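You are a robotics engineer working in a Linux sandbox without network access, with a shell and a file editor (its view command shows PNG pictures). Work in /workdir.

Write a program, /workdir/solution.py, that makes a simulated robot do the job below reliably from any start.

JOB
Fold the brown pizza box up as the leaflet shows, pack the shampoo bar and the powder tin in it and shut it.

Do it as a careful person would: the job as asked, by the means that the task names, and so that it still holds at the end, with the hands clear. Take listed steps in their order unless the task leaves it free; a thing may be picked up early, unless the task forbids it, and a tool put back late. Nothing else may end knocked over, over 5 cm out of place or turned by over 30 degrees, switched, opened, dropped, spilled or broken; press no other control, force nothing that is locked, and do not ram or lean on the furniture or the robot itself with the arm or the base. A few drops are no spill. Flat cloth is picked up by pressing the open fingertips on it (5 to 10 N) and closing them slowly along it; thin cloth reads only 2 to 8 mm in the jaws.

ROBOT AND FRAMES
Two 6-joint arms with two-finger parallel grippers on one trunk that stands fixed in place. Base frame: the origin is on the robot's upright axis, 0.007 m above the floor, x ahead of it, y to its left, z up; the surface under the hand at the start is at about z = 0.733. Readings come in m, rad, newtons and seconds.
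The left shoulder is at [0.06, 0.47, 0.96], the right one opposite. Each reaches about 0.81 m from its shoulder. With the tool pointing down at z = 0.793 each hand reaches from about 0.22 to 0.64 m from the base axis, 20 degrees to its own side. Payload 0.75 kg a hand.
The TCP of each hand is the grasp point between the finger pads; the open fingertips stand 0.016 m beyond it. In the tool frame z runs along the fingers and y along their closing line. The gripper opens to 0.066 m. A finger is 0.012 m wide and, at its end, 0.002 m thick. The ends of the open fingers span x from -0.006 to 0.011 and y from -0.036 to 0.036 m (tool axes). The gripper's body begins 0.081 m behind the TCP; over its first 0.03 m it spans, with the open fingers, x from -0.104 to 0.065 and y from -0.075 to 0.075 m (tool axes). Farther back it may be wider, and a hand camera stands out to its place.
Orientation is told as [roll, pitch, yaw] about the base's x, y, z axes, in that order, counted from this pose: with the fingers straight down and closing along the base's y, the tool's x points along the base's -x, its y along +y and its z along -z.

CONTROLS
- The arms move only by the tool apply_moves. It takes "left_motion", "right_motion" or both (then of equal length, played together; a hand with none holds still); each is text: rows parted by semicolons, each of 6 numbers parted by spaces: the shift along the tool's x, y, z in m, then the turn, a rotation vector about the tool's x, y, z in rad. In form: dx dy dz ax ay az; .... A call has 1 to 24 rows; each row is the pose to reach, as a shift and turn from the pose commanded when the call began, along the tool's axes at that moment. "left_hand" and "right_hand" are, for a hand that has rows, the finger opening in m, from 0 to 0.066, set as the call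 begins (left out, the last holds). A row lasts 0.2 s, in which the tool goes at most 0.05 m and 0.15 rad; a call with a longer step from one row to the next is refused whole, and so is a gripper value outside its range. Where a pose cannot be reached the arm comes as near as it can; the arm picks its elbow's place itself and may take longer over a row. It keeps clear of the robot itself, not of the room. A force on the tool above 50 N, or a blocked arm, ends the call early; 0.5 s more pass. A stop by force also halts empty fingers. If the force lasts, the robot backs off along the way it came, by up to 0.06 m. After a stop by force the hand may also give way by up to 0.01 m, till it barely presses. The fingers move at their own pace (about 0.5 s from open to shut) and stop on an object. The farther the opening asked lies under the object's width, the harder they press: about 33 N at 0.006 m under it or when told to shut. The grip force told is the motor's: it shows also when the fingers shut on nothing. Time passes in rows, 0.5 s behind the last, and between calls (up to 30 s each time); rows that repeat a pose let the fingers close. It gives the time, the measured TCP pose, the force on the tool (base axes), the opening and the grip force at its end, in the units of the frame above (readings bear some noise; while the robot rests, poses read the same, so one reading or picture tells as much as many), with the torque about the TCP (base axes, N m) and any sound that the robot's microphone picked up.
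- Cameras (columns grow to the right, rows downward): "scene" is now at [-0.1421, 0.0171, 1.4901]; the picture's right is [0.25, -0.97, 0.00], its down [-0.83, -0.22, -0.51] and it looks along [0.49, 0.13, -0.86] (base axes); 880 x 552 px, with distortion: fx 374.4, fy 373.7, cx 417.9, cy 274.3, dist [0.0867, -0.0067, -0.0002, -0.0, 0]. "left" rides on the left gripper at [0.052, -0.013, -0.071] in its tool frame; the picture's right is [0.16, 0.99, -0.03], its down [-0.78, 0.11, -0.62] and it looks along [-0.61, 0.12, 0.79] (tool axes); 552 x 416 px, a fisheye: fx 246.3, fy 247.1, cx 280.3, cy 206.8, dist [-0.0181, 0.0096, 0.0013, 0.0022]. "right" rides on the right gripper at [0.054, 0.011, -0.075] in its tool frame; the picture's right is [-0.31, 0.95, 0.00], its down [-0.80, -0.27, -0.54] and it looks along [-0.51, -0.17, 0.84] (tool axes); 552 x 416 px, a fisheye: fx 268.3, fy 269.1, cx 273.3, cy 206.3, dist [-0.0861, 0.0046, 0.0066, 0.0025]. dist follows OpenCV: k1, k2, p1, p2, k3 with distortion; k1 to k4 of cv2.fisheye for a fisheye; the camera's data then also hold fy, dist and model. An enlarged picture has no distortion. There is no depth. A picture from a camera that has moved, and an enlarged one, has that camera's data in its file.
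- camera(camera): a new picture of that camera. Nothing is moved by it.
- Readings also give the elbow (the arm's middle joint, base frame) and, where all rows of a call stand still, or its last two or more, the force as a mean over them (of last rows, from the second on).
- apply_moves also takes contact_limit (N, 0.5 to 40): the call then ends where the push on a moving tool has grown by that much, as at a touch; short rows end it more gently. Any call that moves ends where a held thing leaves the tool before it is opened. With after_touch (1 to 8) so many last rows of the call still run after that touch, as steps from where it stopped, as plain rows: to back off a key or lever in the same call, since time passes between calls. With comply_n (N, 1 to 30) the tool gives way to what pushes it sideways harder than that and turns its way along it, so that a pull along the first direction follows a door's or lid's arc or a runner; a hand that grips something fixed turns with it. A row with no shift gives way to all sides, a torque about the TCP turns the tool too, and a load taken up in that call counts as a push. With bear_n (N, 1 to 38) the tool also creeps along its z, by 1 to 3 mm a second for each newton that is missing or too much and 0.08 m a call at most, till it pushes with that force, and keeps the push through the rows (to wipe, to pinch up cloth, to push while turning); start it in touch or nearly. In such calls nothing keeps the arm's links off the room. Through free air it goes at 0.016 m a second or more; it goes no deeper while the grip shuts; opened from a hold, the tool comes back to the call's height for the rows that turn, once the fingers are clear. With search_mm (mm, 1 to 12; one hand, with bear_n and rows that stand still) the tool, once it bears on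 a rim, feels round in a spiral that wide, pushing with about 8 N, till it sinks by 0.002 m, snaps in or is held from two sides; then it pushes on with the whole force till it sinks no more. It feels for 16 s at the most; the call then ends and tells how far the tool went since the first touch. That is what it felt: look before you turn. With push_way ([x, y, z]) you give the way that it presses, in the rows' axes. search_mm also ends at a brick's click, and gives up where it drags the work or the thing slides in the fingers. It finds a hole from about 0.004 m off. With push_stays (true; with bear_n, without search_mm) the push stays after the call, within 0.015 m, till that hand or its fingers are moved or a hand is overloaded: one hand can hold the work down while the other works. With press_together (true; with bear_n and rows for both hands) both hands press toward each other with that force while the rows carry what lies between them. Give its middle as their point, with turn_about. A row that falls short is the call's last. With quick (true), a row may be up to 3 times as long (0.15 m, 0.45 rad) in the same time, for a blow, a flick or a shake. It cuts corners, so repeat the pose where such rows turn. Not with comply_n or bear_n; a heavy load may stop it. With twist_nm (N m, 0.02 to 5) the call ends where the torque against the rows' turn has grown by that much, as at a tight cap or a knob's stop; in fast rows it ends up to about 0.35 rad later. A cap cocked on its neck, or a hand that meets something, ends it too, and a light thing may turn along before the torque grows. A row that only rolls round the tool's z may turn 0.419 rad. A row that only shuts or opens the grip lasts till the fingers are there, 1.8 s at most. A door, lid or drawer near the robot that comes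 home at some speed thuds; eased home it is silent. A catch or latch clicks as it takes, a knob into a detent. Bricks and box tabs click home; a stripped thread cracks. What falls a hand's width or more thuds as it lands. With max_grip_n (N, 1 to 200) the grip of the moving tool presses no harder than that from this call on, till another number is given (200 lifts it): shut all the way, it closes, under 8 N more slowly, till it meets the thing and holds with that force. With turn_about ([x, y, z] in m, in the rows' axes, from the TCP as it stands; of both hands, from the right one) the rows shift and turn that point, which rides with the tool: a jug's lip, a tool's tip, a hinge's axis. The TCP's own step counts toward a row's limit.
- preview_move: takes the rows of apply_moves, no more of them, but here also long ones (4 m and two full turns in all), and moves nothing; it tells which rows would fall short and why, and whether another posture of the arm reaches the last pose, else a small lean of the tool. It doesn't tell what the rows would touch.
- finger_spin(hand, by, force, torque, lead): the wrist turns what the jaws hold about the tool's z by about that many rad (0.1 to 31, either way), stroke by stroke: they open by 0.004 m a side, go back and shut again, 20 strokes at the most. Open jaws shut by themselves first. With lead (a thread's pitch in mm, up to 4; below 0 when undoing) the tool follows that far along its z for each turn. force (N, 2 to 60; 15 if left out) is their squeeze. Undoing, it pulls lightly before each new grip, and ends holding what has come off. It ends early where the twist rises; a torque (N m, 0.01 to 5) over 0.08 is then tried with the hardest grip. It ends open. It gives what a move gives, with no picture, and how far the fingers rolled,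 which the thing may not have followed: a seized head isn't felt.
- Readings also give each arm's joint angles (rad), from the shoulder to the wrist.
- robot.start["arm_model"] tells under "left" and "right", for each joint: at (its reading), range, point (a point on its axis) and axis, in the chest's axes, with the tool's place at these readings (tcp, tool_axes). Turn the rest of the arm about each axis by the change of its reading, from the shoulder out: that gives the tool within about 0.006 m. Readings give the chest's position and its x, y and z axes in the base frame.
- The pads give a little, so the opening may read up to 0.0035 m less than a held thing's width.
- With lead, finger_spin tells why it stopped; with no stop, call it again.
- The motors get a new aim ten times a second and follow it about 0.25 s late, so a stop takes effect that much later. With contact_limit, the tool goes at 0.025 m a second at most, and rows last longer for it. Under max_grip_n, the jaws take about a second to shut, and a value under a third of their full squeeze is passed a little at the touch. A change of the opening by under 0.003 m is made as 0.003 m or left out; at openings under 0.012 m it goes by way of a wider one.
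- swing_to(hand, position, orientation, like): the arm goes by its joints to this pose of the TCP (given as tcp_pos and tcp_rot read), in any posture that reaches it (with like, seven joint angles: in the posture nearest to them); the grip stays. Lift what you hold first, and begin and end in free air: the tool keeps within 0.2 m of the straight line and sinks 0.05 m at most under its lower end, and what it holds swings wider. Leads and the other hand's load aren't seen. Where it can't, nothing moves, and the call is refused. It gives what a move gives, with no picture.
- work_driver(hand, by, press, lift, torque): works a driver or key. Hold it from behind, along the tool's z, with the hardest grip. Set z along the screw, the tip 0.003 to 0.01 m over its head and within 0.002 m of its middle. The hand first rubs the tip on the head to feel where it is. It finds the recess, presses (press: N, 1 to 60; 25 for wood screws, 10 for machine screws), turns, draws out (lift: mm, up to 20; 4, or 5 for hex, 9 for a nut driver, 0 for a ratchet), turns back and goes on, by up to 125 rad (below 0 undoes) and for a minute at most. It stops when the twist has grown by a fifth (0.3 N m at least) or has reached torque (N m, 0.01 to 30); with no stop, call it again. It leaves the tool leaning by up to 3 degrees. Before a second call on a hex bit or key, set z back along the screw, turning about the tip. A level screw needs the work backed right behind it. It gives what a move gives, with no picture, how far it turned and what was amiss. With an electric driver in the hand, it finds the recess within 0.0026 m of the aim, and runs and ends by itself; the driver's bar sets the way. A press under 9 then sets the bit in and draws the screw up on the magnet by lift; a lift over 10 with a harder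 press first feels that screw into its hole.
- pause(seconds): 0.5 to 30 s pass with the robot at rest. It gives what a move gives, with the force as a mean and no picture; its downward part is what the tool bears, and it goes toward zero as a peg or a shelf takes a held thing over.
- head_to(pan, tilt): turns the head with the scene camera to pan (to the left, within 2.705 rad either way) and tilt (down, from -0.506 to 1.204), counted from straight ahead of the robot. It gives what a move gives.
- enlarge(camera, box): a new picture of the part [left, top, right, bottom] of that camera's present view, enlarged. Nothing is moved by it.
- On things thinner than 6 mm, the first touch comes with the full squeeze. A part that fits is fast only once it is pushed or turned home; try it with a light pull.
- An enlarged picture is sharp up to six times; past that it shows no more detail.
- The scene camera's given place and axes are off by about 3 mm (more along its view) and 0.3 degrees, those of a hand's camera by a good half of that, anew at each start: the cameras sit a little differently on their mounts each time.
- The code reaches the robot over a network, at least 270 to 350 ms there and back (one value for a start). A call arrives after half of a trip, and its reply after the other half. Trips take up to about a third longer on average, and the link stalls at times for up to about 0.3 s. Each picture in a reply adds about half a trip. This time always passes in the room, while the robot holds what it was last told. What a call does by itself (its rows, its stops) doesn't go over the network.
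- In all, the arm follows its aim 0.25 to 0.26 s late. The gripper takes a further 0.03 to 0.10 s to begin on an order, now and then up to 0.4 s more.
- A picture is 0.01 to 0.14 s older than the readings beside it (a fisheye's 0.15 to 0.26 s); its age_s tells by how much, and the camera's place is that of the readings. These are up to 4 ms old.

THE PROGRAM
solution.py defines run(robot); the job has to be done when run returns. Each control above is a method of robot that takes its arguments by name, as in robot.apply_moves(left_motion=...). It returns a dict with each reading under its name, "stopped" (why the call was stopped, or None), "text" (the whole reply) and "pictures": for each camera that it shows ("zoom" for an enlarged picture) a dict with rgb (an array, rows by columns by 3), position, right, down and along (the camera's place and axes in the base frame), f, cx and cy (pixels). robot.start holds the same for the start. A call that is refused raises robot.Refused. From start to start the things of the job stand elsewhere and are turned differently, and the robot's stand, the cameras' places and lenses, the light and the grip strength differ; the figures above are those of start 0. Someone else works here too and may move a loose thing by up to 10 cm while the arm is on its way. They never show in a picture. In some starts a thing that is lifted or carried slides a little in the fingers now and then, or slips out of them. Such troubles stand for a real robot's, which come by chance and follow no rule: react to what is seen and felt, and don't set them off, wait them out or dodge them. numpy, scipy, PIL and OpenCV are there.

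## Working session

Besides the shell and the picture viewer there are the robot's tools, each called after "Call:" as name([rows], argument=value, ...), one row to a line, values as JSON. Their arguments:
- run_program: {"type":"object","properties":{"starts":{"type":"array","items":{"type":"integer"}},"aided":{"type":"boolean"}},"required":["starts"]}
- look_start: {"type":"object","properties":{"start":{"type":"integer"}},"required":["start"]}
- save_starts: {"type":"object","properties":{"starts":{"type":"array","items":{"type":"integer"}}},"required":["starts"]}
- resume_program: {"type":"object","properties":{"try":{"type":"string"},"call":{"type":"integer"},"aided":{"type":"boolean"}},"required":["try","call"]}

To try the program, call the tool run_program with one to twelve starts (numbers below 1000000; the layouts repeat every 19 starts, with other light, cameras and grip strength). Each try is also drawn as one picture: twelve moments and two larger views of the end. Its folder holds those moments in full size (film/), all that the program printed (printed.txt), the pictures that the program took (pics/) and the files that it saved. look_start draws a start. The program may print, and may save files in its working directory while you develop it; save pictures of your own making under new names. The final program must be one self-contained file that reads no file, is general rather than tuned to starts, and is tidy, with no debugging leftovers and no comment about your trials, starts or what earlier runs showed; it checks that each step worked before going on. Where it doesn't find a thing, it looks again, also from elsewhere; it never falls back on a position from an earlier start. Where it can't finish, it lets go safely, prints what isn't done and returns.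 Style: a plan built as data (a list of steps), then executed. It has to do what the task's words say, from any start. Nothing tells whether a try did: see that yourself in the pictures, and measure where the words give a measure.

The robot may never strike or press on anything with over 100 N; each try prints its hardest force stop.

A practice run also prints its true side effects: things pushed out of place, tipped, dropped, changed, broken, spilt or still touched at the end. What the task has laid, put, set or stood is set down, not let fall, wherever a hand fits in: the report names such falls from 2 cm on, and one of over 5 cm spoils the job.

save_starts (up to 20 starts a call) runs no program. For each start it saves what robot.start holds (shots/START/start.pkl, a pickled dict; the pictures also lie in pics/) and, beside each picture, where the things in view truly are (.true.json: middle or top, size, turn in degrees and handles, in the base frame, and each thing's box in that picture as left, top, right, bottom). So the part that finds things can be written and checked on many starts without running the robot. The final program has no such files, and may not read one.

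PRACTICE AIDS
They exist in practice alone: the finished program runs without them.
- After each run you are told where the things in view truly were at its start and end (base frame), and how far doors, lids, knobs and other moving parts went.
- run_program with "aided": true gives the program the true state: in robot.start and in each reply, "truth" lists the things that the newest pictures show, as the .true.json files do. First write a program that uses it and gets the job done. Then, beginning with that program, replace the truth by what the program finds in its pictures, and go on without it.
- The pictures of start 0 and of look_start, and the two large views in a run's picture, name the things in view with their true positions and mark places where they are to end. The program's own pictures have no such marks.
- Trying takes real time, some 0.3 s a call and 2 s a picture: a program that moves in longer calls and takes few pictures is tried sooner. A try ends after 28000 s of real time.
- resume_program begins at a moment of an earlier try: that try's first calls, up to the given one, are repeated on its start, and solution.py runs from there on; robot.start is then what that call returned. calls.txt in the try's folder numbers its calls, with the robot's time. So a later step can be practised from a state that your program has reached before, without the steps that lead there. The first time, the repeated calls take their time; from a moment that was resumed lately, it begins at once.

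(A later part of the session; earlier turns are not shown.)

Call:
run_program(starts=[1,8,9,11,12,15,19,24,29,32,36,37], aided=true)

```text
start 1: the program ran to its end; ended at 1531 s after 746 calls; force stops 0; side effects: none; picture: runs/084_start1/film.png
truly, at the start (base frame, m): brown pizza box middle [0.339, -0.315, 0.747], turned 152.0 degrees; shampoo bar middle [0.501, -0.033, 0.759], turned 137.0 degrees; brown pizza box inside top [0.338, -0.317, 0.749], turned 152.0 degrees; powder tin middle [0.408, -0.048, 0.759], turned 92.0 degrees; leaflet middle [0.646, -0.35, 0.879], turned -111.0 degrees; brown pizza box left side middle [0.433, -0.364, 0.747], turned to -0.0 degrees (shut 90.0, open 0.0); brown pizza box left back ear middle [0.386, -0.453, 0.747], turned to 0.0 degrees (shut 90.0, open 0.0); brown pizza box left front ear middle [0.48, -0.273, 0.747], turned to -0.0 degrees (shut 90.0, open 0.0); brown pizza box back wall middle [0.292, -0.404, 0.747], turned to -0.0 degrees (shut 90.0, open 0.0); brown pizza box front wall middle [0.386, -0.226, 0.747], turned to -0.0 degrees (shut 90.0, open 0.0); brown pizza box left lid wing middle [0.331, -0.536, 0.747], turned to 0.0 degrees (shut 90.0, open 0.0); brown pizza box wall top middle [0.399, -0.202, 0.747], turned to -0.0 degrees (shut 90.0, open 0.0); brown pizza box inner wall middle [0.411, -0.178, 0.747], turned to 0.0 degrees (shut 90.0, open 0.0); brown pizza box lid middle [0.248, -0.489, 0.747], turned to 0.0 degrees (shut 90.0, open 0.0); brown pizza box right side middle [0.246, -0.266, 0.747], turned to -0.0 degrees (shut 90.0, open 0.0); brown pizza box right back ear middle [0.199, -0.355, 0.747], turned to 0.0 degrees (shut 90.0, open 0.0)
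truly, at the end (base frame, m): brown pizza box middle [0.356, -0.213, 0.747], turned 170.0 degrees; shampoo bar middle [0.332, -0.217, 0.759], turned 79.0 degrees; brown pizza box inside top [0.355, -0.215, 0.749], turned 170.0 degrees; powder tin middle [0.386, -0.236, 0.758], turned 96.0 degrees; brown pizza box back wall middle [0.342, -0.289, 0.772], turned to 87.5 degrees (shut 90.0, open 0.0); brown pizza box right back ear middle [0.289, -0.276, 0.772], turned to 89.4 degrees (shut 90.0, open 0.0); brown pizza box left back ear middle [0.397, -0.295, 0.772], turned to 89.4 degrees (shut 90.0, open 0.0); brown pizza box lid middle [0.355, -0.22, 0.793], turned to 94.1 degrees (shut 90.0, open 0.0); brown pizza box right lid wing middle [0.28, -0.204, 0.775], turned to 91.6 degrees (shut 90.0, open 0.0); brown pizza box left lid wing middle [0.429, -0.231, 0.775], turned to 96.6 degrees (shut 90.0, open 0.0); brown pizza box right side middle [0.275, -0.199, 0.772], turned to 89.5 degrees (shut 90.0, open 0.0); brown pizza box left side middle [0.436, -0.227, 0.772], turned to 89.5 degrees (shut 90.0, open 0.0); leaflet middle [0.646, -0.35, 0.879], turned -111.0 degrees; brown pizza box wall top middle [0.369, -0.141, 0.795], turned to 90.6 degrees (shut 90.0, open 0.0); brown pizza box lid flap middle [0.367, -0.149, 0.772], turned to 85.6 degrees (shut 90.0, open 0.0)
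truly, parts that move: brown pizza box left side turns from 90 (shut) to 0 (open) degrees: -0 at the start, -0 to 142.1 on the way, 89.5 at the end; brown pizza box left back ear turns from 90 (shut) to 0 (open) degrees: 0 at the start, -19.9 to 154.9 on the way, 89.4 at the end; brown pizza box left front ear turns from 90 (shut) to 0 (open) degrees: -0 at the start, -19.9 to 151.7 on the way, 89.6 at the end; brown pizza box back wall turns from 90 (shut) to 0 (open) degrees: -0 at the start, -2.8 to 90.6 on the way, 87.5 at the end; brown pizza box front wall turns from 90 (shut) to 0 (open) degrees: -0 at the start, -2.7 to 90.6 on the way, 89.4 at the end; brown pizza box left lid wing turns from 90 (shut) to 0 (open) degrees: 0 at the start, -0.1 to 169.8 on the way, 96.6 at the end; brown pizza box wall top turns from 90 (shut) to 0 (open) degrees: -0 at the start, -0.1 to 97.3 on the way, 90.6 at the end; brown pizza box inner wall turns from 90 (shut) to 0 (open) degrees: 0 at the start, 0 to 109.6 on the way, 88.5 at the end
Trying to crease the far wing: the check did not pass.
Trying to crease the lid: right hand out of reach, approached as far as the arm can: row 2 (row 2: joint 6 at its end (1 is at the shoulder); short by 0.01 m and 0.0 rad).
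The box is folded, packed and shut.

start 8: the program ran to its end; ended at 1371 s after 697 calls; force stops 0; side effects: none; picture: runs/084_start8/film.png
truly, at the start (base frame, m): brown pizza box middle [0.43, -0.122, 0.743], turned -145.0 degrees; shampoo bar middle [0.397, 0.113, 0.755], turned -121.0 degrees; brown pizza box inside top [0.431, -0.124, 0.744], turned -145.0 degrees; powder tin middle [0.334, 0.134, 0.756], turned -135.0 degrees; brown pizza box right side middle [0.343, -0.182, 0.743], turned to 0.0 degrees (shut 90.0, open 0.0); brown pizza box right back ear middle [0.4, -0.264, 0.743], turned to 0.0 degrees (shut 90.0, open 0.0); goods tray middle [0.376, 0.123, 0.747], turned 89.0 degrees; brown pizza box back wall middle [0.487, -0.205, 0.743], turned to -0.0 degrees (shut 90.0, open 0.0); brown pizza box right front ear middle [0.285, -0.098, 0.743], turned to -0.0 degrees (shut 90.0, open 0.0); brown pizza box inner wall middle [0.342, 0.006, 0.743], turned to -0.0 degrees (shut 90.0, open 0.0); brown pizza box front wall middle [0.373, -0.039, 0.743], turned to -0.0 degrees (shut 90.0, open 0.0); brown pizza box wall top middle [0.357, -0.017, 0.743], turned to -0.0 degrees (shut 90.0, open 0.0); brown pizza box right lid wing middle [0.465, -0.34, 0.743], turned to 0.0 degrees (shut 90.0, open 0.0); brown pizza box left front ear middle [0.459, 0.022, 0.743], turned to 0.0 degrees (shut 90.0, open 0.0); brown pizza box lid middle [0.541, -0.284, 0.743], turned to 0.0 degrees (shut 90.0, open 0.0); brown pizza box left side middle [0.517, -0.062, 0.743], turned to 0.0 degrees (shut 90.0, open 0.0)
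truly, at the end (base frame, m): brown pizza box middle [0.387, -0.047, 0.743], turned -177.0 degrees; shampoo bar middle [0.365, -0.054, 0.754], turned -86.0 degrees; brown pizza box inside top [0.387, -0.049, 0.744], turned -177.0 degrees; powder tin middle [0.335, 0.133, 0.756], turned -135.0 degrees; checked towel middle [0.399, 0.451, 0.768], its own corners [[0.342, 0.397, 0.746], [0.433, 0.359, 0.755], [0.458, 0.583, 0.775], [0.364, 0.387, 0.809]], 18% lying open; brown pizza box lid flap middle [0.398, -0.284, 0.866], turned to 58.8 degrees (shut 90.0, open 0.0); laundry tub middle [0.396, 0.422, 0.783], turned -58.0 degrees; brown pizza box right lid wing middle [0.319, -0.22, 0.825], turned to 93.7 degrees (shut 90.0, open 0.0); brown pizza box lid middle [0.395, -0.224, 0.808], turned to -0.2 degrees (shut 90.0, open 0.0); brown pizza box left lid wing middle [0.47, -0.214, 0.825], turned to 94.3 degrees (shut 90.0, open 0.0)
truly, parts that move: brown pizza box right side turns from 90 (shut) to 0 (open) degrees: 0 at the start, -0.8 to 143.6 on the way, 89.8 at the end; brown pizza box right back ear turns from 90 (shut) to 0 (open) degrees: 0 at the start, -20.4 to 154.4 on the way, 84.9 at the end; brown pizza box back wall turns from 90 (shut) to 0 (open) degrees: -0 at the start, -2.5 to 90.3 on the way, 33 at the end; brown pizza box right front ear turns from 90 (shut) to 0 (open) degrees: -0 at the start, -20.4 to 150 on the way, 89.6 at the end; brown pizza box inner wall turns from 90 (shut) to 0 (open) degrees: -0 at the start, -0 to 106.9 on the way, 85.1 at the end; brown pizza box front wall turns from 90 (shut) to 0 (open) degrees: -0 at the start, -1.7 to 91.1 on the way, 89.4 at the end; brown pizza box wall top turns from 90 (shut) to 0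 (open) degrees: -0 at the start, -0.1 to 97.8 on the way, 94 at the end; brown pizza box right lid wing turns from 90 (shut) to 0 (open) degrees: 0 at the start, -0.3 to 167.9 on the way, 93.7 at the end
Trying to crease the far wing: the check did not pass.
Trying to pack the bar: the check did not pass.
Trying to pack the bar: the bar is not in sight.
Trying to pack the bar: the bar is not in sight.
Trying to pack the bar: the bar is not in sight.
Trying to pack the bar: the bar is not in sight.
Trying to pack the bar: the bar is not in sight.
Not done: pack the bar; pack the tin; crease the lid; shut the lid.

start 9: the program ran to its end; ended at 1470 s after 719 calls; force stops 0; side effects: none; picture: runs/084_start9/film.png
truly, at the start (base frame, m): brown pizza box middle [0.453, -0.006, 0.744], turned -168.0 degrees; shampoo bar middle [0.356, 0.249, 0.757], turned 20.0 degrees; brown pizza box inside top [0.453, -0.007, 0.746], turned -168.0 degrees; powder tin middle [0.446, 0.269, 0.757], turned 40.0 degrees; goods tray middle [0.402, 0.263, 0.749], turned -69.0 degrees; brown pizza box right side middle [0.35, -0.027, 0.744], turned to -0.0 degrees (shut 90.0, open 0.0); brown pizza box right back ear middle [0.37, -0.125, 0.744], turned to 0.0 degrees (shut 90.0, open 0.0); brown pizza box back wall middle [0.473, -0.104, 0.744], turned to -0.0 degrees (shut 90.0, open 0.0); brown pizza box right front ear middle [0.329, 0.073, 0.744], turned to -0.0 degrees (shut 90.0, open 0.0); brown pizza box inner wall middle [0.422, 0.146, 0.744], turned to 0.0 degrees (shut 90.0, open 0.0); brown pizza box right lid wing middle [0.4, -0.22, 0.744], turned to 0.0 degrees (shut 90.0, open 0.0); brown pizza box front wall middle [0.433, 0.093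, 0.744], turned to -0.0 degrees (shut 90.0, open 0.0); brown pizza box wall top middle [0.427, 0.12, 0.744], turned to -0.0 degrees (shut 90.0, open 0.0); brown pizza box lid middle [0.493, -0.198, 0.744], turned to 0.0 degrees (shut 90.0, open 0.0); brown pizza box left side middle [0.557, 0.016, 0.744], turned to -0.0 degrees (shut 90.0, open 0.0); brown pizza box left back ear middle [0.577, -0.083, 0.744], turned to 0.0 degrees (shut 90.0, open 0.0)
truly, at the end (base frame, m): brown pizza box middle [0.372, -0.013, 0.744], turned -177.0 degrees; brown pizza box inside top [0.372, -0.014, 0.746], turned -177.0 degrees; powder tin middle [0.403, -0.023, 0.756], turned 43.0 degrees; laundry tub middle [0.545, 0.524, 0.782], turned -78.0 degrees; checked towel middle [0.562, 0.553, 0.771], its own corners [[0.49, 0.516, 0.748], [0.558, 0.457, 0.765], [0.684, 0.642, 0.795], [0.505, 0.499, 0.792]], 19% lying open; goods tray middle [0.4, 0.264, 0.749], turned -69.0 degrees
truly, parts that move: brown pizza box right side turns from 90 (shut) to 0 (open) degrees: -0 at the start, -0 to 144 on the way, 89.7 at the end; brown pizza box right back ear turns from 90 (shut) to 0 (open) degrees: 0 at the start, -20.3 to 154 on the way, 89.4 at the end; brown pizza box back wall turns from 90 (shut) to 0 (open) degrees: -0 at the start, -2.3 to 90.5 on the way, 87.5 at the end; brown pizza box right front ear turns from 90 (shut) to 0 (open) degrees: -0 at the start, -20.4 to 148.9 on the way, 89.6 at the end; brown pizza box inner wall turns from 90 (shut) to 0 (open) degrees: 0 at the start, 0 to 111.7 on the way, 84.7 at the end; brown pizza box right lid wing turns from 90 (shut) to 0 (open) degrees: 0 at the start, 0 to 169.3 on the way, 92.4 at the end; brown pizza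 box front wall turns from 90 (shut) to 0 (open) degrees: -0 at the start, -3.1 to 90.7 on the way, 89.4 at the end; brown pizza box wall top turns from 90 (shut) to 0 (open) degrees: -0 at the start, -0.1 to 98 on the way, 94.4 at the end
The box is folded, packed and shut.

start 11: the program ran to its end; ended at 1608 s after 791 calls; force stops 0; side effects: none; picture: runs/084_start11/film.png
truly, at the start (base frame, m): brown pizza box middle [0.347, -0.2, 0.75], turned -172.0 degrees; shampoo bar middle [0.338, 0.121, 0.763], turned -148.0 degrees; brown pizza box inside top [0.347, -0.202, 0.752], turned -172.0 degrees; powder tin middle [0.41, 0.182, 0.763], turned 169.0 degrees; brown pizza box back wall middle [0.361, -0.3, 0.75], turned to -0.0 degrees (shut 90.0, open 0.0); brown pizza box left side middle [0.452, -0.185, 0.75], turned to -0.0 degrees (shut 90.0, open 0.0); brown pizza box right side middle [0.242, -0.215, 0.75], turned to -0.0 degrees (shut 90.0, open 0.0); brown pizza box left back ear middle [0.465, -0.285, 0.75], turned to 0.0 degrees (shut 90.0, open 0.0); brown pizza box right back ear middle [0.257, -0.314, 0.75], turned to 0.0 degrees (shut 90.0, open 0.0); brown pizza box front wall middle [0.333, -0.1, 0.75], turned to -0.0 degrees (shut 90.0, open 0.0); brown pizza box inner wall middle [0.325, -0.046, 0.75], turned to 0.0 degrees (shut 90.0, open 0.0); brown pizza box wall top middle [0.329, -0.073, 0.75], turned to -0.0 degrees (shut 90.0, open 0.0); brown pizza box lid middle [0.374, -0.394, 0.75], turned to 0.0 degrees (shut 90.0, open 0.0); brown pizza box left front ear middle [0.437, -0.084, 0.75], turned to -0.0 degrees (shut 90.0, open 0.0); brown pizza box right front ear middle [0.228, -0.113, 0.75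], turned to -0.0 degrees (shut 90.0, open 0.0); goods tray middle [0.375, 0.136, 0.754], turned -56.0 degrees
truly, at the end (base frame, m): brown pizza box middle [0.356, -0.105, 0.75], turned -178.0 degrees; brown pizza box inside top [0.356, -0.107, 0.752], turned -178.0 degrees; powder tin middle [0.39, -0.14, 0.763], turned 134.0 degrees; laundry tub middle [0.544, 0.37, 0.795], turned -86.0 degrees; checked towel middle [0.565, 0.395, 0.776], its own corners [[0.47, 0.371, 0.754], [0.548, 0.296, 0.762], [0.689, 0.479, 0.786], [0.507, 0.347, 0.811]], 20% lying open; brown pizza box right back ear middle [0.304, -0.181, 0.774], turned to 89.4 degrees (shut 90.0, open 0.0); brown pizza box back wall middle [0.359, -0.183, 0.775], turned to 87.5 degrees (shut 90.0, open 0.0)
truly, parts that move: brown pizza box back wall turns from 90 (shut) to 0 (open) degrees: -0 at the start, -2.2 to 90.5 on the way, 87.5 at the end; brown pizza box left side turns from 90 (shut) to 0 (open) degrees: -0 at the start, -0 to 142.3 on the way, 89.8 at the end; brown pizza box right side turns from 90 (shut) to 0 (open) degrees: -0 at the start, -0 to 150.4 on the way, 89.9 at the end; brown pizza box left back ear turns from 90 (shut) to 0 (open) degrees: 0 at the start, -17.6 to 155.1 on the way, 89.4 at the end; brown pizza box right back ear turns from 90 (shut) to 0 (open) degrees: 0 at the start, -49.1 to 153.4 on the way, 89.4 at the end; brown pizza box front wall turns from 90 (shut) to 0 (open) degrees: -0 at the start, -8.9 to 90.5 on the way, 89.3 at the end; brown pizza box inner wall turns from 90 (shut) to 0 (open) degrees: 0 at the start, 0 to 99 on the way, 84.2 at the end; brown pizza box wall top turns from 90 (shut) to 0 (open) degrees: -0 at the start, -0.1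 to 97.8 on the way, 94.9 at the end
Trying to fold the near front ear in: the card is not between the fingers.
Trying to crease the far wing: the check did not pass.
Trying to crease the far wing: the check did not pass.
The box is folded, packed and shut.

start 12: the program ran to its end; ended at 1503 s after 724 calls; force stops 0; side effects: none; picture: runs/084_start12/film.png
truly, at the start (base frame, m): brown pizza box middle [0.406, -0.24, 0.737], turned 165.0 degrees; shampoo bar middle [0.451, 0.083, 0.749], turned -129.0 degrees; brown pizza box inside top [0.406, -0.242, 0.739], turned 165.0 degrees; powder tin middle [0.372, 0.098, 0.751], turned 11.0 degrees; goods tray middle [0.41, 0.085, 0.742], turned 104.0 degrees; brown pizza box right front ear middle [0.332, -0.113, 0.737], turned to -0.0 degrees (shut 90.0, open 0.0); brown pizza box inner wall middle [0.448, -0.091, 0.737], turned to 0.0 degrees (shut 90.0, open 0.0); brown pizza box wall top middle [0.441, -0.117, 0.737], turned to -0.0 degrees (shut 90.0, open 0.0); brown pizza box front wall middle [0.433, -0.143, 0.737], turned to -0.0 degrees (shut 90.0, open 0.0); brown pizza box right side middle [0.305, -0.212, 0.737], turned to -0.0 degrees (shut 90.0, open 0.0); brown pizza box back wall middle [0.38, -0.337, 0.737], turned to -0.0 degrees (shut 90.0, open 0.0); brown pizza box right back ear middle [0.278, -0.309, 0.737], turned to 0.0 degrees (shut 90.0, open 0.0); brown pizza box left side middle [0.508, -0.268, 0.737], turned to -0.0 degrees (shut 90.0, open 0.0); brown pizza box left back ear middle [0.482, -0.365, 0.737], turned to 0.0 degrees (shut 90.0, open 0.0); brown pizza box lid middle [0.354, -0.429, 0.737], turned to 0.0 degrees (shut 90.0, open 0.0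); brown pizza box right lid wing middle [0.262, -0.407, 0.737], turned to 0.0 degrees (shut 90.0, open 0.0)
truly, at the end (base frame, m): brown pizza box middle [0.359, -0.101, 0.737], turned -177.0 degrees; shampoo bar middle [0.334, -0.098, 0.749], turned -88.0 degrees; brown pizza box inside top [0.359, -0.103, 0.739], turned -177.0 degrees; powder tin middle [0.394, -0.116, 0.75], turned -76.0 degrees; checked towel middle [0.577, 0.333, 0.769], its own corners [[0.487, 0.31, 0.741], [0.562, 0.235, 0.749], [0.685, 0.429, 0.819], [0.535, 0.28, 0.788]], 19% lying open; laundry tub middle [0.559, 0.308, 0.782], turned -88.0 degrees; brown pizza box right back ear middle [0.308, -0.177, 0.762], turned to 89.4 degrees (shut 90.0, open 0.0); brown pizza box back wall middle [0.363, -0.178, 0.762], turned to 87.5 degrees (shut 90.0, open 0.0)
truly, parts that move: brown pizza box right front ear turns from 90 (shut) to 0 (open) degrees: -0 at the start, -43.6 to 151.9 on the way, 89.6 at the end; brown pizza box inner wall turns from 90 (shut) to 0 (open) degrees: 0 at the start, 0 to 111.1 on the way, 84.6 at the end; brown pizza box wall top turns from 90 (shut) to 0 (open) degrees: -0 at the start, -0 to 98.5 on the way, 94.6 at the end; brown pizza box front wall turns from 90 (shut) to 0 (open) degrees: -0 at the start, -4.2 to 91 on the way, 89.5 at the end; brown pizza box right side turns from 90 (shut) to 0 (open) degrees: -0 at the start, -0 to 149.4 on the way, 89.8 at the end; brown pizza box back wall turns from 90 (shut) to 0 (open) degrees: -0 at the start, -2.5 to 90.6 on the way, 87.5 at the end; brown pizza box right back ear turns from 90 (shut) to 0 (open) degrees: 0 at the start, -43.6 to 153.9 on the way, 89.4 at the end; brown pizza box left side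 turns from 90 (shut) to 0 (open) degrees: -0 at the start, -0 to 142.9 on the way, 89.8 at the end
Trying to crease the far wing: the check did not pass.
The box is folded, packed and shut.

start 15: the program ran to its end; ended at 1152 s after 592 calls; force stops 0; side effects: none; picture: runs/084_start15/film.png
truly, at the start (base frame, m): brown pizza box middle [0.413, -0.088, 0.733], turned -178.0 degrees; shampoo bar middle [0.458, 0.24, 0.745], turned 7.0 degrees; brown pizza box inside top [0.413, -0.09, 0.734], turned -178.0 degrees; powder tin middle [0.378, 0.234, 0.746], turned 151.0 degrees; brown pizza box right side middle [0.308, -0.091, 0.733], turned to -0.0 degrees (shut 90.0, open 0.0); brown pizza box right back ear middle [0.311, -0.192, 0.733], turned to 0.0 degrees (shut 90.0, open 0.0); brown pizza box back wall middle [0.417, -0.189, 0.733], turned to -0.0 degrees (shut 90.0, open 0.0); brown pizza box right front ear middle [0.304, 0.011, 0.733], turned to -0.0 degrees (shut 90.0, open 0.0); goods tray middle [0.425, 0.244, 0.737], turned 74.0 degrees; brown pizza box right lid wing middle [0.325, -0.29, 0.733], turned to 0.0 degrees (shut 90.0, open 0.0); brown pizza box front wall middle [0.41, 0.013, 0.733], turned to -0.0 degrees (shut 90.0, open 0.0); brown pizza box lid middle [0.42, -0.284, 0.733], turned to 0.0 degrees (shut 90.0, open 0.0); brown pizza box wall top middle [0.409, 0.04, 0.733], turned to -0.0 degrees (shut 90.0, open 0.0); brown pizza box left side middle [0.519, -0.084, 0.733], turned to -0.0 degrees (shut 90.0, open 0.0); brown pizza box inner wall middle [0.408, 0.067, 0.733], turned to 0.0 degrees (shut 90.0, open 0.0); brown pizza box left back ear middle [0.522, -0.184, 0.733], turned to 0.0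 degrees (shut 90.0, open 0.0)
truly, at the end (base frame, m): brown pizza box middle [0.378, -0.183, 0.733], turned -176.0 degrees; shampoo bar middle [0.458, 0.24, 0.745], turned 7.0 degrees; brown pizza box inside top [0.378, -0.185, 0.735], turned -176.0 degrees; powder tin middle [0.378, 0.234, 0.746], turned 151.0 degrees; brown pizza box lid flap middle [0.4, -0.469, 0.733], turned to 0.1 degrees (shut 90.0, open 0.0); brown pizza box right lid wing middle [0.298, -0.389, 0.733], turned to 1.3 degrees (shut 90.0, open 0.0); brown pizza box lid middle [0.393, -0.379, 0.733], turned to 0.2 degrees (shut 90.0, open 0.0); brown pizza box right back ear middle [0.329, -0.265, 0.758], turned to 79.9 degrees (shut 90.0, open 0.0); brown pizza box left lid wing middle [0.488, -0.374, 0.733], turned to 0.5 degrees (shut 90.0, open 0.0); brown pizza box back wall middle [0.386, -0.283, 0.733], turned to -0.3 degrees (shut 90.0, open 0.0); brown pizza box left back ear middle [0.439, -0.256, 0.758], turned to 80.3 degrees (shut 90.0, open 0.0); laundry tub middle [0.598, 0.442, 0.774], turned -90.0 degrees; checked towel middle [0.62, 0.464, 0.764], its own corners [[0.514, 0.451, 0.736], [0.585, 0.367, 0.742], [0.751, 0.558, 0.817], [0.548, 0.432, 0.803]], 18% lying open; goods tray middle [0.425, 0.244, 0.737], turned 74.0 degrees; brown pizza box right side middle [0.296, -0.189, 0.757], turned to 88.7 degrees (shut 90.0, open 0.0)
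truly, parts that move: brown pizza box right side turns from 90 (shut) to 0 (open) degrees: -0 at the start, -0 to 148.6 on the way, 88.7 at the end; brown pizza box right back ear turns from 90 (shut) to 0 (open) degrees: 0 at the start, -33.5 to 153.9 on the way, 79.9 at the end; brown pizza box back wall turns from 90 (shut) to 0 (open) degrees: -0 at the start, -2.7 to 4.7 on the way, -0.3 at the end; brown pizza box right front ear turns from 90 (shut) to 0 (open) degrees: -0 at the start, -33.6 to 150.9 on the way, 89.9 at the end; brown pizza box right lid wing turns from 90 (shut) to 0 (open) degrees: 0 at the start, 0 to 1.4 on the way, 1.3 at the end; brown pizza box front wall turns from 90 (shut) to 0 (open) degrees: -0 at the start, -3 to 90.8 on the way, 89.5 at the end; brown pizza box lid turns from 90 (shut) to 0 (open) degrees: 0 at the start, -0.8 to 1.2 on the way, 0.2 at the end; brown pizza box wall top turns from 90 (shut) to 0 (open) degrees: -0 at the start, -0.1 to 98.1 on the way, 81.8 at the end
Trying to roll and lock the front wall: the check did not pass.
Trying to roll and lock the front wall: the check did not pass.
Trying to roll and lock the front wall: the check did not pass.
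Trying to roll and lock the front wall: the check did not pass.
Not done: roll and lock the front wall; raise the back wall; fold the near wing; fold the far wing; crease the far wing; crease the near wing; raise the back wall anew; fold the flap; see that the front wall holds; pack the bar; pack the tin; crease the lid; shut the lid.

start 19: the program ran to its end; ended at 1456 s after 737 calls; force stops 1, the hardest at 50 N; side effects: none; picture: runs/084_start19/film.png
truly, at the start (base frame, m): brown pizza box middle [0.433, -0.114, 0.735], turned 138.0 degrees; shampoo bar middle [0.553, 0.135, 0.748], turned -179.0 degrees; brown pizza box inside top [0.432, -0.115, 0.736], turned 138.0 degrees; powder tin middle [0.465, 0.15, 0.747], turned 108.0 degrees; goods tray middle [0.517, 0.164, 0.739], turned 79.0 degrees; brown pizza box right front ear middle [0.422, 0.033, 0.735], turned to -0.0 degrees (shut 90.0, open 0.0); brown pizza box right side middle [0.354, -0.043, 0.735], turned to -0.0 degrees (shut 90.0, open 0.0); brown pizza box right back ear middle [0.287, -0.119, 0.735], turned to 0.0 degrees (shut 90.0, open 0.0); brown pizza box back wall middle [0.366, -0.189, 0.735], turned to -0.0 degrees (shut 90.0, open 0.0); brown pizza box right lid wing middle [0.229, -0.2, 0.735], turned to 0.0 degrees (shut 90.0, open 0.0); brown pizza box lid middle [0.303, -0.261, 0.735], turned to 0.0 degrees (shut 90.0, open 0.0); brown pizza box inner wall middle [0.536, 0.003, 0.735], turned to 0.0 degrees (shut 90.0, open 0.0); brown pizza box wall top middle [0.518, -0.018, 0.735], turned to -0.0 degrees (shut 90.0, open 0.0); brown pizza box front wall middle [0.5, -0.038, 0.735], turned to -0.0 degrees (shut 90.0, open 0.0); brown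 pizza box left back ear middle [0.445, -0.258, 0.735], turned to 0.0 degrees (shut 90.0, open 0.0); brown pizza box left lid wing middle [0.372, -0.326, 0.735], turned to 0.0 degrees (shut 90.0, open 0.0)
truly, at the end (base frame, m): brown pizza box middle [0.361, -0.039, 0.735], turned -177.0 degrees; shampoo bar middle [0.339, -0.046, 0.747], turned 93.0 degrees; brown pizza box inside top [0.361, -0.041, 0.736], turned -177.0 degrees; powder tin middle [0.396, -0.072, 0.746], turned 142.0 degrees
truly, parts that move: brown pizza box right front ear turns from 90 (shut) to 0 (open) degrees: -0 at the start, -20.7 to 149.7 on the way, 89.6 at the end; brown pizza box right side turns from 90 (shut) to 0 (open) degrees: -0 at the start, -0 to 143.8 on the way, 89.7 at the end; brown pizza box right back ear turns from 90 (shut) to 0 (open) degrees: 0 at the start, -20.7 to 153.9 on the way, 89.4 at the end; brown pizza box back wall turns from 90 (shut) to 0 (open) degrees: -0 at the start, -1.6 to 90.5 on the way, 87.6 at the end; brown pizza box right lid wing turns from 90 (shut) to 0 (open) degrees: 0 at the start, 0 to 169.7 on the way, 93.3 at the end; brown pizza box lid turns from 90 (shut) to 0 (open) degrees: 0 at the start, -0.5 to 95.1 on the way, 95.1 at the end; brown pizza box inner wall turns from 90 (shut) to 0 (open) degrees: 0 at the start, 0 to 109.1 on the way, 85.9 at the end; brown pizza box wall top turns from 90 (shut) to 0 (open) degrees: -0 at the start, -0.1 to 98.1 on the way, 93.3 at the end
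Trying to raise the near side: stopped in row 2 (right hand): the force on the tool passed its limit at 50 N (the readings are from after the stop); the commanded pose is now the measured one.
Trying to crease the far wing: the check did not pass.
The box is folded, packed and shut.

start 24: the program ran to its end; ended at 1538 s after 779 calls; force stops 0; side effects: none; picture: runs/084_start24/film.png
truly, at the start (base frame, m): brown pizza box middle [0.338, -0.111, 0.741], turned -166.0 degrees; shampoo bar middle [0.477, 0.174, 0.753], turned -84.0 degrees; brown pizza box inside top [0.338, -0.113, 0.742], turned -166.0 degrees; powder tin middle [0.567, 0.211, 0.753], turned -62.0 degrees; goods tray middle [0.511, 0.192, 0.746], turned -87.0 degrees; brown pizza box left front ear middle [0.415, 0.014, 0.741], turned to -0.0 degrees (shut 90.0, open 0.0); brown pizza box inner wall middle [0.3, 0.039, 0.741], turned to 0.0 degrees (shut 90.0, open 0.0); brown pizza box wall top middle [0.307, 0.013, 0.741], turned to -0.0 degrees (shut 90.0, open 0.0); brown pizza box front wall middle [0.313, -0.014, 0.741], turned to -0.0 degrees (shut 90.0, open 0.0); brown pizza box back wall middle [0.362, -0.209, 0.741], turned to -0.0 degrees (shut 90.0, open 0.0); brown pizza box right side middle [0.235, -0.137, 0.741], turned to -0.0 degrees (shut 90.0, open 0.0); brown pizza box right back ear middle [0.26, -0.234, 0.741], turned to 0.0 degrees (shut 90.0, open 0.0); brown pizza box left side middle [0.44, -0.086, 0.741], turned to -0.0 degrees (shut 90.0, open 0.0); brown pizza box left back ear middle [0.465, -0.183, 0.741], turned to 0.0 degrees (shut 90.0, open 0.0); brown pizza box right front ear middle [0.211, -0.038, 0.741], turned to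 -0.0 degrees (shut 90.0, open 0.0); brown pizza box lid middle [0.386, -0.302, 0.741], turned to 0.0 degrees (shut 90.0, open 0.0)
truly, at the end (base frame, m): brown pizza box middle [0.363, -0.035, 0.741], turned -175.0 degrees; brown pizza box inside top [0.364, -0.036, 0.742], turned -175.0 degrees; powder tin middle [0.4, -0.063, 0.752], turned -147.0 degrees; laundry tub middle [0.595, 0.452, 0.782], turned -87.0 degrees; checked towel middle [0.614, 0.477, 0.769], its own corners [[0.535, 0.453, 0.744], [0.594, 0.38, 0.762], [0.722, 0.561, 0.83], [0.593, 0.425, 0.77]], 17% lying open
truly, parts that move: brown pizza box left front ear turns from 90 (shut) to 0 (open) degrees: -0 at the start, -13.9 to 149.7 on the way, 89.6 at the end; brown pizza box inner wall turns from 90 (shut) to 0 (open) degrees: 0 at the start, 0 to 110.6 on the way, 84.6 at the end; brown pizza box wall top turns from 90 (shut) to 0 (open) degrees: -0 at the start, -0.1 to 98.1 on the way, 94.5 at the end; brown pizza box front wall turns from 90 (shut) to 0 (open) degrees: -0 at the start, -4.8 to 90.7 on the way, 89.4 at the end; brown pizza box back wall turns from 90 (shut) to 0 (open) degrees: -0 at the start, -3.3 to 90.5 on the way, 87.5 at the end; brown pizza box right side turns from 90 (shut) to 0 (open) degrees: -0 at the start, -0 to 144.9 on the way, 89.8 at the end; brown pizza box right back ear turns from 90 (shut) to 0 (open) degrees: 0 at the start, -25.4 to 154.1 on the way, 89.4 at the end; brown pizza box left side turns from 90 (shut) to 0 (open) degrees: -0 at the start, -0 to 141.4 on the way, 89.8 at the end
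Trying to crease the far wing: the check did not pass.
Trying to crease the far wing: the check did not pass.
The box is folded, packed and shut.

start 29: the program ran to its end; ended at 1465 s after 715 calls; force stops 0; side effects: none; picture: runs/084_start29/film.png
truly, at the start (base frame, m): brown pizza box middle [0.449, -0.085, 0.748], turned 144.0 degrees; shampoo bar middle [0.378, 0.162, 0.76], turned -104.0 degrees; brown pizza box inside top [0.448, -0.086, 0.749], turned 144.0 degrees; powder tin middle [0.457, 0.185, 0.76], turned 168.0 degrees; brown pizza box right back ear middle [0.305, -0.103, 0.748], turned to 0.0 degrees (shut 90.0, open 0.0); brown pizza box back wall middle [0.389, -0.166, 0.748], turned to -0.0 degrees (shut 90.0, open 0.0); brown pizza box right lid wing middle [0.254, -0.189, 0.748], turned to 0.0 degrees (shut 90.0, open 0.0); brown pizza box lid middle [0.333, -0.243, 0.748], turned to 0.0 degrees (shut 90.0, open 0.0); brown pizza box right side middle [0.364, -0.022, 0.748], turned to -0.0 degrees (shut 90.0, open 0.0); brown pizza box left back ear middle [0.475, -0.228, 0.748], turned to 0.0 degrees (shut 90.0, open 0.0); goods tray middle [0.414, 0.156, 0.753], turned -82.0 degrees; brown pizza box left lid wing middle [0.408, -0.302, 0.748], turned to 0.0 degrees (shut 90.0, open 0.0); brown pizza box lid flap middle [0.279, -0.316, 0.748], turned to 0.0 degrees (shut 90.0, open 0.0); brown pizza box left side middle [0.534, -0.147, 0.748], turned to -0.0 degrees (shut 90.0, open 0.0); brown pizza box right front ear middle [0.425, 0.06, 0.748], turned to -0.0 degrees (shut 90.0, open 0.0); brown pizza box front wall middle [0.509, -0.003, 0.748], turned to -0.0 degrees (shut 90.0, open 0.0)
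truly, at the end (base frame, m): brown pizza box middle [0.363, -0.036, 0.748], turned -176.0 degrees; shampoo bar middle [0.337, -0.024, 0.759], turned -86.0 degrees; brown pizza box inside top [0.363, -0.037, 0.749], turned -176.0 degrees; powder tin middle [0.402, -0.048, 0.759], turned 112.0 degrees
truly, parts that move: brown pizza box right back ear turns from 90 (shut) to 0 (open) degrees: 0 at the start, -44.1 to 153.9 on the way, 89.4 at the end; brown pizza box back wall turns from 90 (shut) to 0 (open) degrees: -0 at the start, -2.8 to 90.5 on the way, 87.5 at the end; brown pizza box right lid wing turns from 90 (shut) to 0 (open) degrees: 0 at the start, 0 to 166.6 on the way, 91.1 at the end; brown pizza box lid turns from 90 (shut) to 0 (open) degrees: 0 at the start, -0.5 to 94.8 on the way, 94.8 at the end; brown pizza box right side turns from 90 (shut) to 0 (open) degrees: -0 at the start, -0 to 149.7 on the way, 89.6 at the end; brown pizza box left back ear turns from 90 (shut) to 0 (open) degrees: 0 at the start, -18.7 to 154.6 on the way, 89.4 at the end; brown pizza box left lid wing turns from 90 (shut) to 0 (open) degrees: 0 at the start, 0 to 158.7 on the way, 88.3 at the end; brown pizza box lid flap turns from 90 (shut) to 0 (open) degrees: 0 at the start, -22.8 to 117.1 on the way, 84.9 at the end
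The box is folded, packed and shut.

start 32: the program ran to its end; ended at 1476 s after 728 calls; force stops 0; side effects: none; picture: runs/084_start32/film.png
truly, at the start (base frame, m): brown pizza box middle [0.384, -0.126, 0.735], turned 172.0 degrees; shampoo bar middle [0.375, 0.154, 0.748], turned -99.0 degrees; brown pizza box inside top [0.384, -0.127, 0.736], turned 172.0 degrees; powder tin middle [0.428, 0.234, 0.746], turned -122.0 degrees; brown pizza box right side middle [0.279, -0.111, 0.735], turned to -0.0 degrees (shut 90.0, open 0.0); brown pizza box right back ear middle [0.266, -0.211, 0.735], turned to 0.0 degrees (shut 90.0, open 0.0); brown pizza box back wall middle [0.37, -0.226, 0.735], turned to -0.0 degrees (shut 90.0, open 0.0); brown pizza box right front ear middle [0.293, -0.01, 0.735], turned to -0.0 degrees (shut 90.0, open 0.0); brown pizza box front wall middle [0.398, -0.026, 0.735], turned to -0.0 degrees (shut 90.0, open 0.0); brown pizza box wall top middle [0.401, 0.001, 0.735], turned to -0.0 degrees (shut 90.0, open 0.0); brown pizza box left side middle [0.489, -0.14, 0.735], turned to -0.0 degrees (shut 90.0, open 0.0); goods tray middle [0.401, 0.205, 0.739], turned -6.0 degrees; brown pizza box inner wall middle [0.405, 0.028, 0.735], turned to 0.0 degrees (shut 90.0, open 0.0); brown pizza box left back ear middle [0.475, -0.239, 0.735], turned to 0.0 degrees (shut 90.0, open 0.0); brown pizza box left front ear middle [0.502, -0.039, 0.735], turned to -0.0 degrees (shut 90.0, open 0.0); brown pizza box right lid wing middle [0.263, -0.31, 0.735], turned to 0.0 degrees (shut 90.0, open 0.0)
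truly, at the end (base frame, m): brown pizza box middle [0.359, -0.044, 0.735], turned 180.0 degrees; brown pizza box inside top [0.359, -0.046, 0.736], turned 180.0 degrees; powder tin middle [0.395, -0.063, 0.746], turned -151.0 degrees; goods tray middle [0.401, 0.204, 0.739], turned -6.0 degrees
truly, parts that move: brown pizza box right side turns from 90 (shut) to 0 (open) degrees: -0 at the start, -0 to 145.1 on the way, 89.8 at the end; brown pizza box right back ear turns from 90 (shut) to 0 (open) degrees: 0 at the start, -24.4 to 154.4 on the way, 89.4 at the end; brown pizza box back wall turns from 90 (shut) to 0 (open) degrees: -0 at the start, -2.6 to 90.6 on the way, 87.5 at the end; brown pizza box right front ear turns from 90 (shut) to 0 (open) degrees: -0 at the start, -24.4 to 149.3 on the way, 89.6 at the end; brown pizza box front wall turns from 90 (shut) to 0 (open) degrees: -0 at the start, -3 to 90.7 on the way, 89.4 at the end; brown pizza box wall top turns from 90 (shut) to 0 (open) degrees: -0 at the start, -0.1 to 97.1 on the way, 94.9 at the end; brown pizza box left side turns from 90 (shut) to 0 (open) degrees: -0 at the start, -0 to 143.6 on the way, 89.8 at the end; brown pizza box inner wall turns from 90 (shut) to 0 (open) degrees: 0 at the start, 0 to 106.4 on the way, 84.2 at the end
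Trying to crease the far wing: the check did not pass.
The box is folded, packed and shut.

start 36: the program ran to its end; ended at 1609 s after 801 calls; force stops 0; side effects: none; picture: runs/084_start36/film.png
truly, at the start (base frame, m): brown pizza box middle [0.448, -0.227, 0.737], turned -152.0 degrees; shampoo bar middle [0.377, 0.07, 0.75], turned -54.0 degrees; brown pizza box inside top [0.448, -0.229, 0.738], turned -152.0 degrees; powder tin middle [0.473, 0.06, 0.749], turned 175.0 degrees; goods tray middle [0.421, 0.056, 0.741], turned -95.0 degrees; brown pizza box back wall middle [0.495, -0.316, 0.737], turned to -0.0 degrees (shut 90.0, open 0.0); brown pizza box right back ear middle [0.401, -0.365, 0.737], turned to 0.0 degrees (shut 90.0, open 0.0); brown pizza box right side middle [0.354, -0.276, 0.737], turned to -0.0 degrees (shut 90.0, open 0.0); brown pizza box lid middle [0.539, -0.401, 0.737], turned to 0.0 degrees (shut 90.0, open 0.0); brown pizza box right lid wing middle [0.456, -0.448, 0.737], turned to 0.0 degrees (shut 90.0, open 0.0); brown pizza box inner wall middle [0.375, -0.09, 0.737], turned to 0.0 degrees (shut 90.0, open 0.0); brown pizza box left back ear middle [0.588, -0.267, 0.737], turned to 0.0 degrees (shut 90.0, open 0.0); brown pizza box wall top middle [0.388, -0.114, 0.737], turned to -0.0 degrees (shut 90.0, open 0.0); brown pizza box left side middle [0.541, -0.178, 0.737], turned to -0.0 degrees (shut 90.0, open 0.0); brown pizza box front wall middle [0.401, -0.138, 0.737], turned to -0.0 degrees (shut 90.0, open 0.0); brown pizza box right front ear middle [0.307, -0.186, 0.737], turned to -0.0 degrees (shut 90.0, open 0.0)
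truly, at the end (base frame, m): brown pizza box middle [0.372, -0.11, 0.737], turned 180.0 degrees; shampoo bar middle [0.351, -0.099, 0.749], turned -90.0 degrees; brown pizza box inside top [0.372, -0.112, 0.738], turned 180.0 degrees; powder tin middle [0.404, -0.126, 0.748], turned 130.0 degrees; brown pizza box right back ear middle [0.317, -0.183, 0.761], turned to 89.4 degrees (shut 90.0, open 0.0); brown pizza box back wall middle [0.371, -0.188, 0.761], turned to 87.5 degrees (shut 90.0, open 0.0); brown pizza box left back ear middle [0.426, -0.184, 0.761], turned to 89.4 degrees (shut 90.0, open 0.0); checked towel middle [0.613, 0.347, 0.766], its own corners [[0.53, 0.32, 0.74], [0.596, 0.255, 0.752], [0.736, 0.432, 0.81], [0.549, 0.301, 0.779]], 18% lying open; laundry tub middle [0.594, 0.321, 0.78], turned -85.0 degrees
truly, parts that move: brown pizza box back wall turns from 90 (shut) to 0 (open) degrees: -0 at the start, -2.2 to 90.5 on the way, 87.5 at the end; brown pizza box right back ear turns from 90 (shut) to 0 (open) degrees: 0 at the start, -17.4 to 154.1 on the way, 89.4 at the end; brown pizza box right side turns from 90 (shut) to 0 (open) degrees: -0 at the start, -0 to 140.8 on the way, 89.8 at the end; brown pizza box lid turns from 90 (shut) to 0 (open) degrees: 0 at the start, -0.2 to 94.9 on the way, 94.9 at the end; brown pizza box right lid wing turns from 90 (shut) to 0 (open) degrees: 0 at the start, 0 to 167.9 on the way, 94.1 at the end; brown pizza box inner wall turns from 90 (shut) to 0 (open) degrees: 0 at the start, 0 to 106.4 on the way, 85.1 at the end; brown pizza box left back ear turns from 90 (shut) to 0 (open) degrees: 0 at the start, -7.3 to 154.2 on the way, 89.4 at the end; brown pizza box wall top turns from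 90 (shut) to 0 (open) degrees: -0 at the start, -0.1 to 97.8 on the way, 94.8 at the end
Trying to fold the near front ear in: the check did not pass.
Trying to crease the near wing: the check did not pass.
Trying to pack the tin: the tin is no longer where it was.
Trying to shut the lid: the check did not pass.
The box is folded, packed and shut.

start 37: the program ran to its end; ended at 1414 s after 699 calls; force stops 0; side effects: none; picture: runs/084_start37/film.png
truly, at the start (base frame, m): brown pizza box middle [0.345, -0.057, 0.734], turned -154.0 degrees; shampoo bar middle [0.299, 0.353, 0.747], turned -17.0 degrees; brown pizza box inside top [0.346, -0.059, 0.736], turned -154.0 degrees; powder tin middle [0.415, 0.307, 0.747], turned 126.0 degrees; goods tray middle [0.35, 0.326, 0.739], turned -100.0 degrees; laundry tub middle [0.483, 0.549, 0.774], turned -77.0 degrees; checked towel middle [0.5, 0.581, 0.764], its own corners [[0.415, 0.548, 0.737], [0.496, 0.474, 0.749], [0.605, 0.696, 0.824], [0.437, 0.527, 0.798]], 17% lying open; brown pizza box front wall middle [0.301, 0.034, 0.734], turned to -0.0 degrees (shut 90.0, open 0.0); brown pizza box wall top middle [0.289, 0.058, 0.734], turned to -0.0 degrees (shut 90.0, open 0.0); brown pizza box right front ear middle [0.206, -0.011, 0.734], turned to -0.0 degrees (shut 90.0, open 0.0); brown pizza box inner wall middle [0.278, 0.083, 0.734], turned to 0.0 degrees (shut 90.0, open 0.0); brown pizza box right side middle [0.25, -0.103, 0.734], turned to -0.0 degrees (shut 90.0, open 0.0); brown pizza box left front ear middle [0.395, 0.081, 0.734], turned to -0.0 degrees (shut 90.0, open 0.0); brown pizza box left side middle [0.44, -0.011, 0.734], turned to -0.0 degrees (shut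 90.0, open 0.0); brown pizza box back wall middle [0.389, -0.148, 0.734], turned to -0.0 degrees (shut 90.0, open 0.0); brown pizza box right back ear middle [0.294, -0.193, 0.734], turned to 0.0 degrees (shut 90.0, open 0.0)
truly, at the end (base frame, m): brown pizza box middle [0.371, -0.004, 0.734], turned -173.0 degrees; shampoo bar middle [0.344, 0.005, 0.746], turned -83.0 degrees; brown pizza box inside top [0.371, -0.006, 0.736], turned -173.0 degrees; powder tin middle [0.403, -0.01, 0.746], turned 135.0 degrees; laundry tub middle [0.483, 0.549, 0.774], turned -77.0 degrees; checked towel middle [0.5, 0.581, 0.764], its own corners [[0.415, 0.548, 0.737], [0.496, 0.474, 0.749], [0.605, 0.696, 0.824], [0.437, 0.527, 0.798]], 17% lying open; goods tray middle [0.35, 0.326, 0.739], turned -100.0 degrees
truly, parts that move: brown pizza box front wall turns from 90 (shut) to 0 (open) degrees: -0 at the start, -5.4 to 90.6 on the way, 89.4 at the end; brown pizza box wall top turns from 90 (shut) to 0 (open) degrees: -0 at the start, -0.1 to 97.4 on the way, 94.9 at the end; brown pizza box right front ear turns from 90 (shut) to 0 (open) degrees: -0 at the start, -44.8 to 149 on the way, 89.6 at the end; brown pizza box inner wall turns from 90 (shut) to 0 (open) degrees: 0 at the start, 0 to 105.5 on the way, 84.2 at the end; brown pizza box right side turns from 90 (shut) to 0 (open) degrees: -0 at the start, -0.1 to 149.3 on the way, 89.8 at the end; brown pizza box left front ear turns from 90 (shut) to 0 (open) degrees: -0 at the start, -17.8 to 149.8 on the way, 89.6 at the end; brown pizza box left side turns from 90 (shut) to 0 (open) degrees: -0 at the start, -0 to 142.9 on the way, 89.8 at the end; brown pizza box back wall turns from 90 (shut) to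 0 (open) degrees: -0 at the start, -3 to 90.5 on the way, 87.5 at the end
The box is folded, packed and shut.
```

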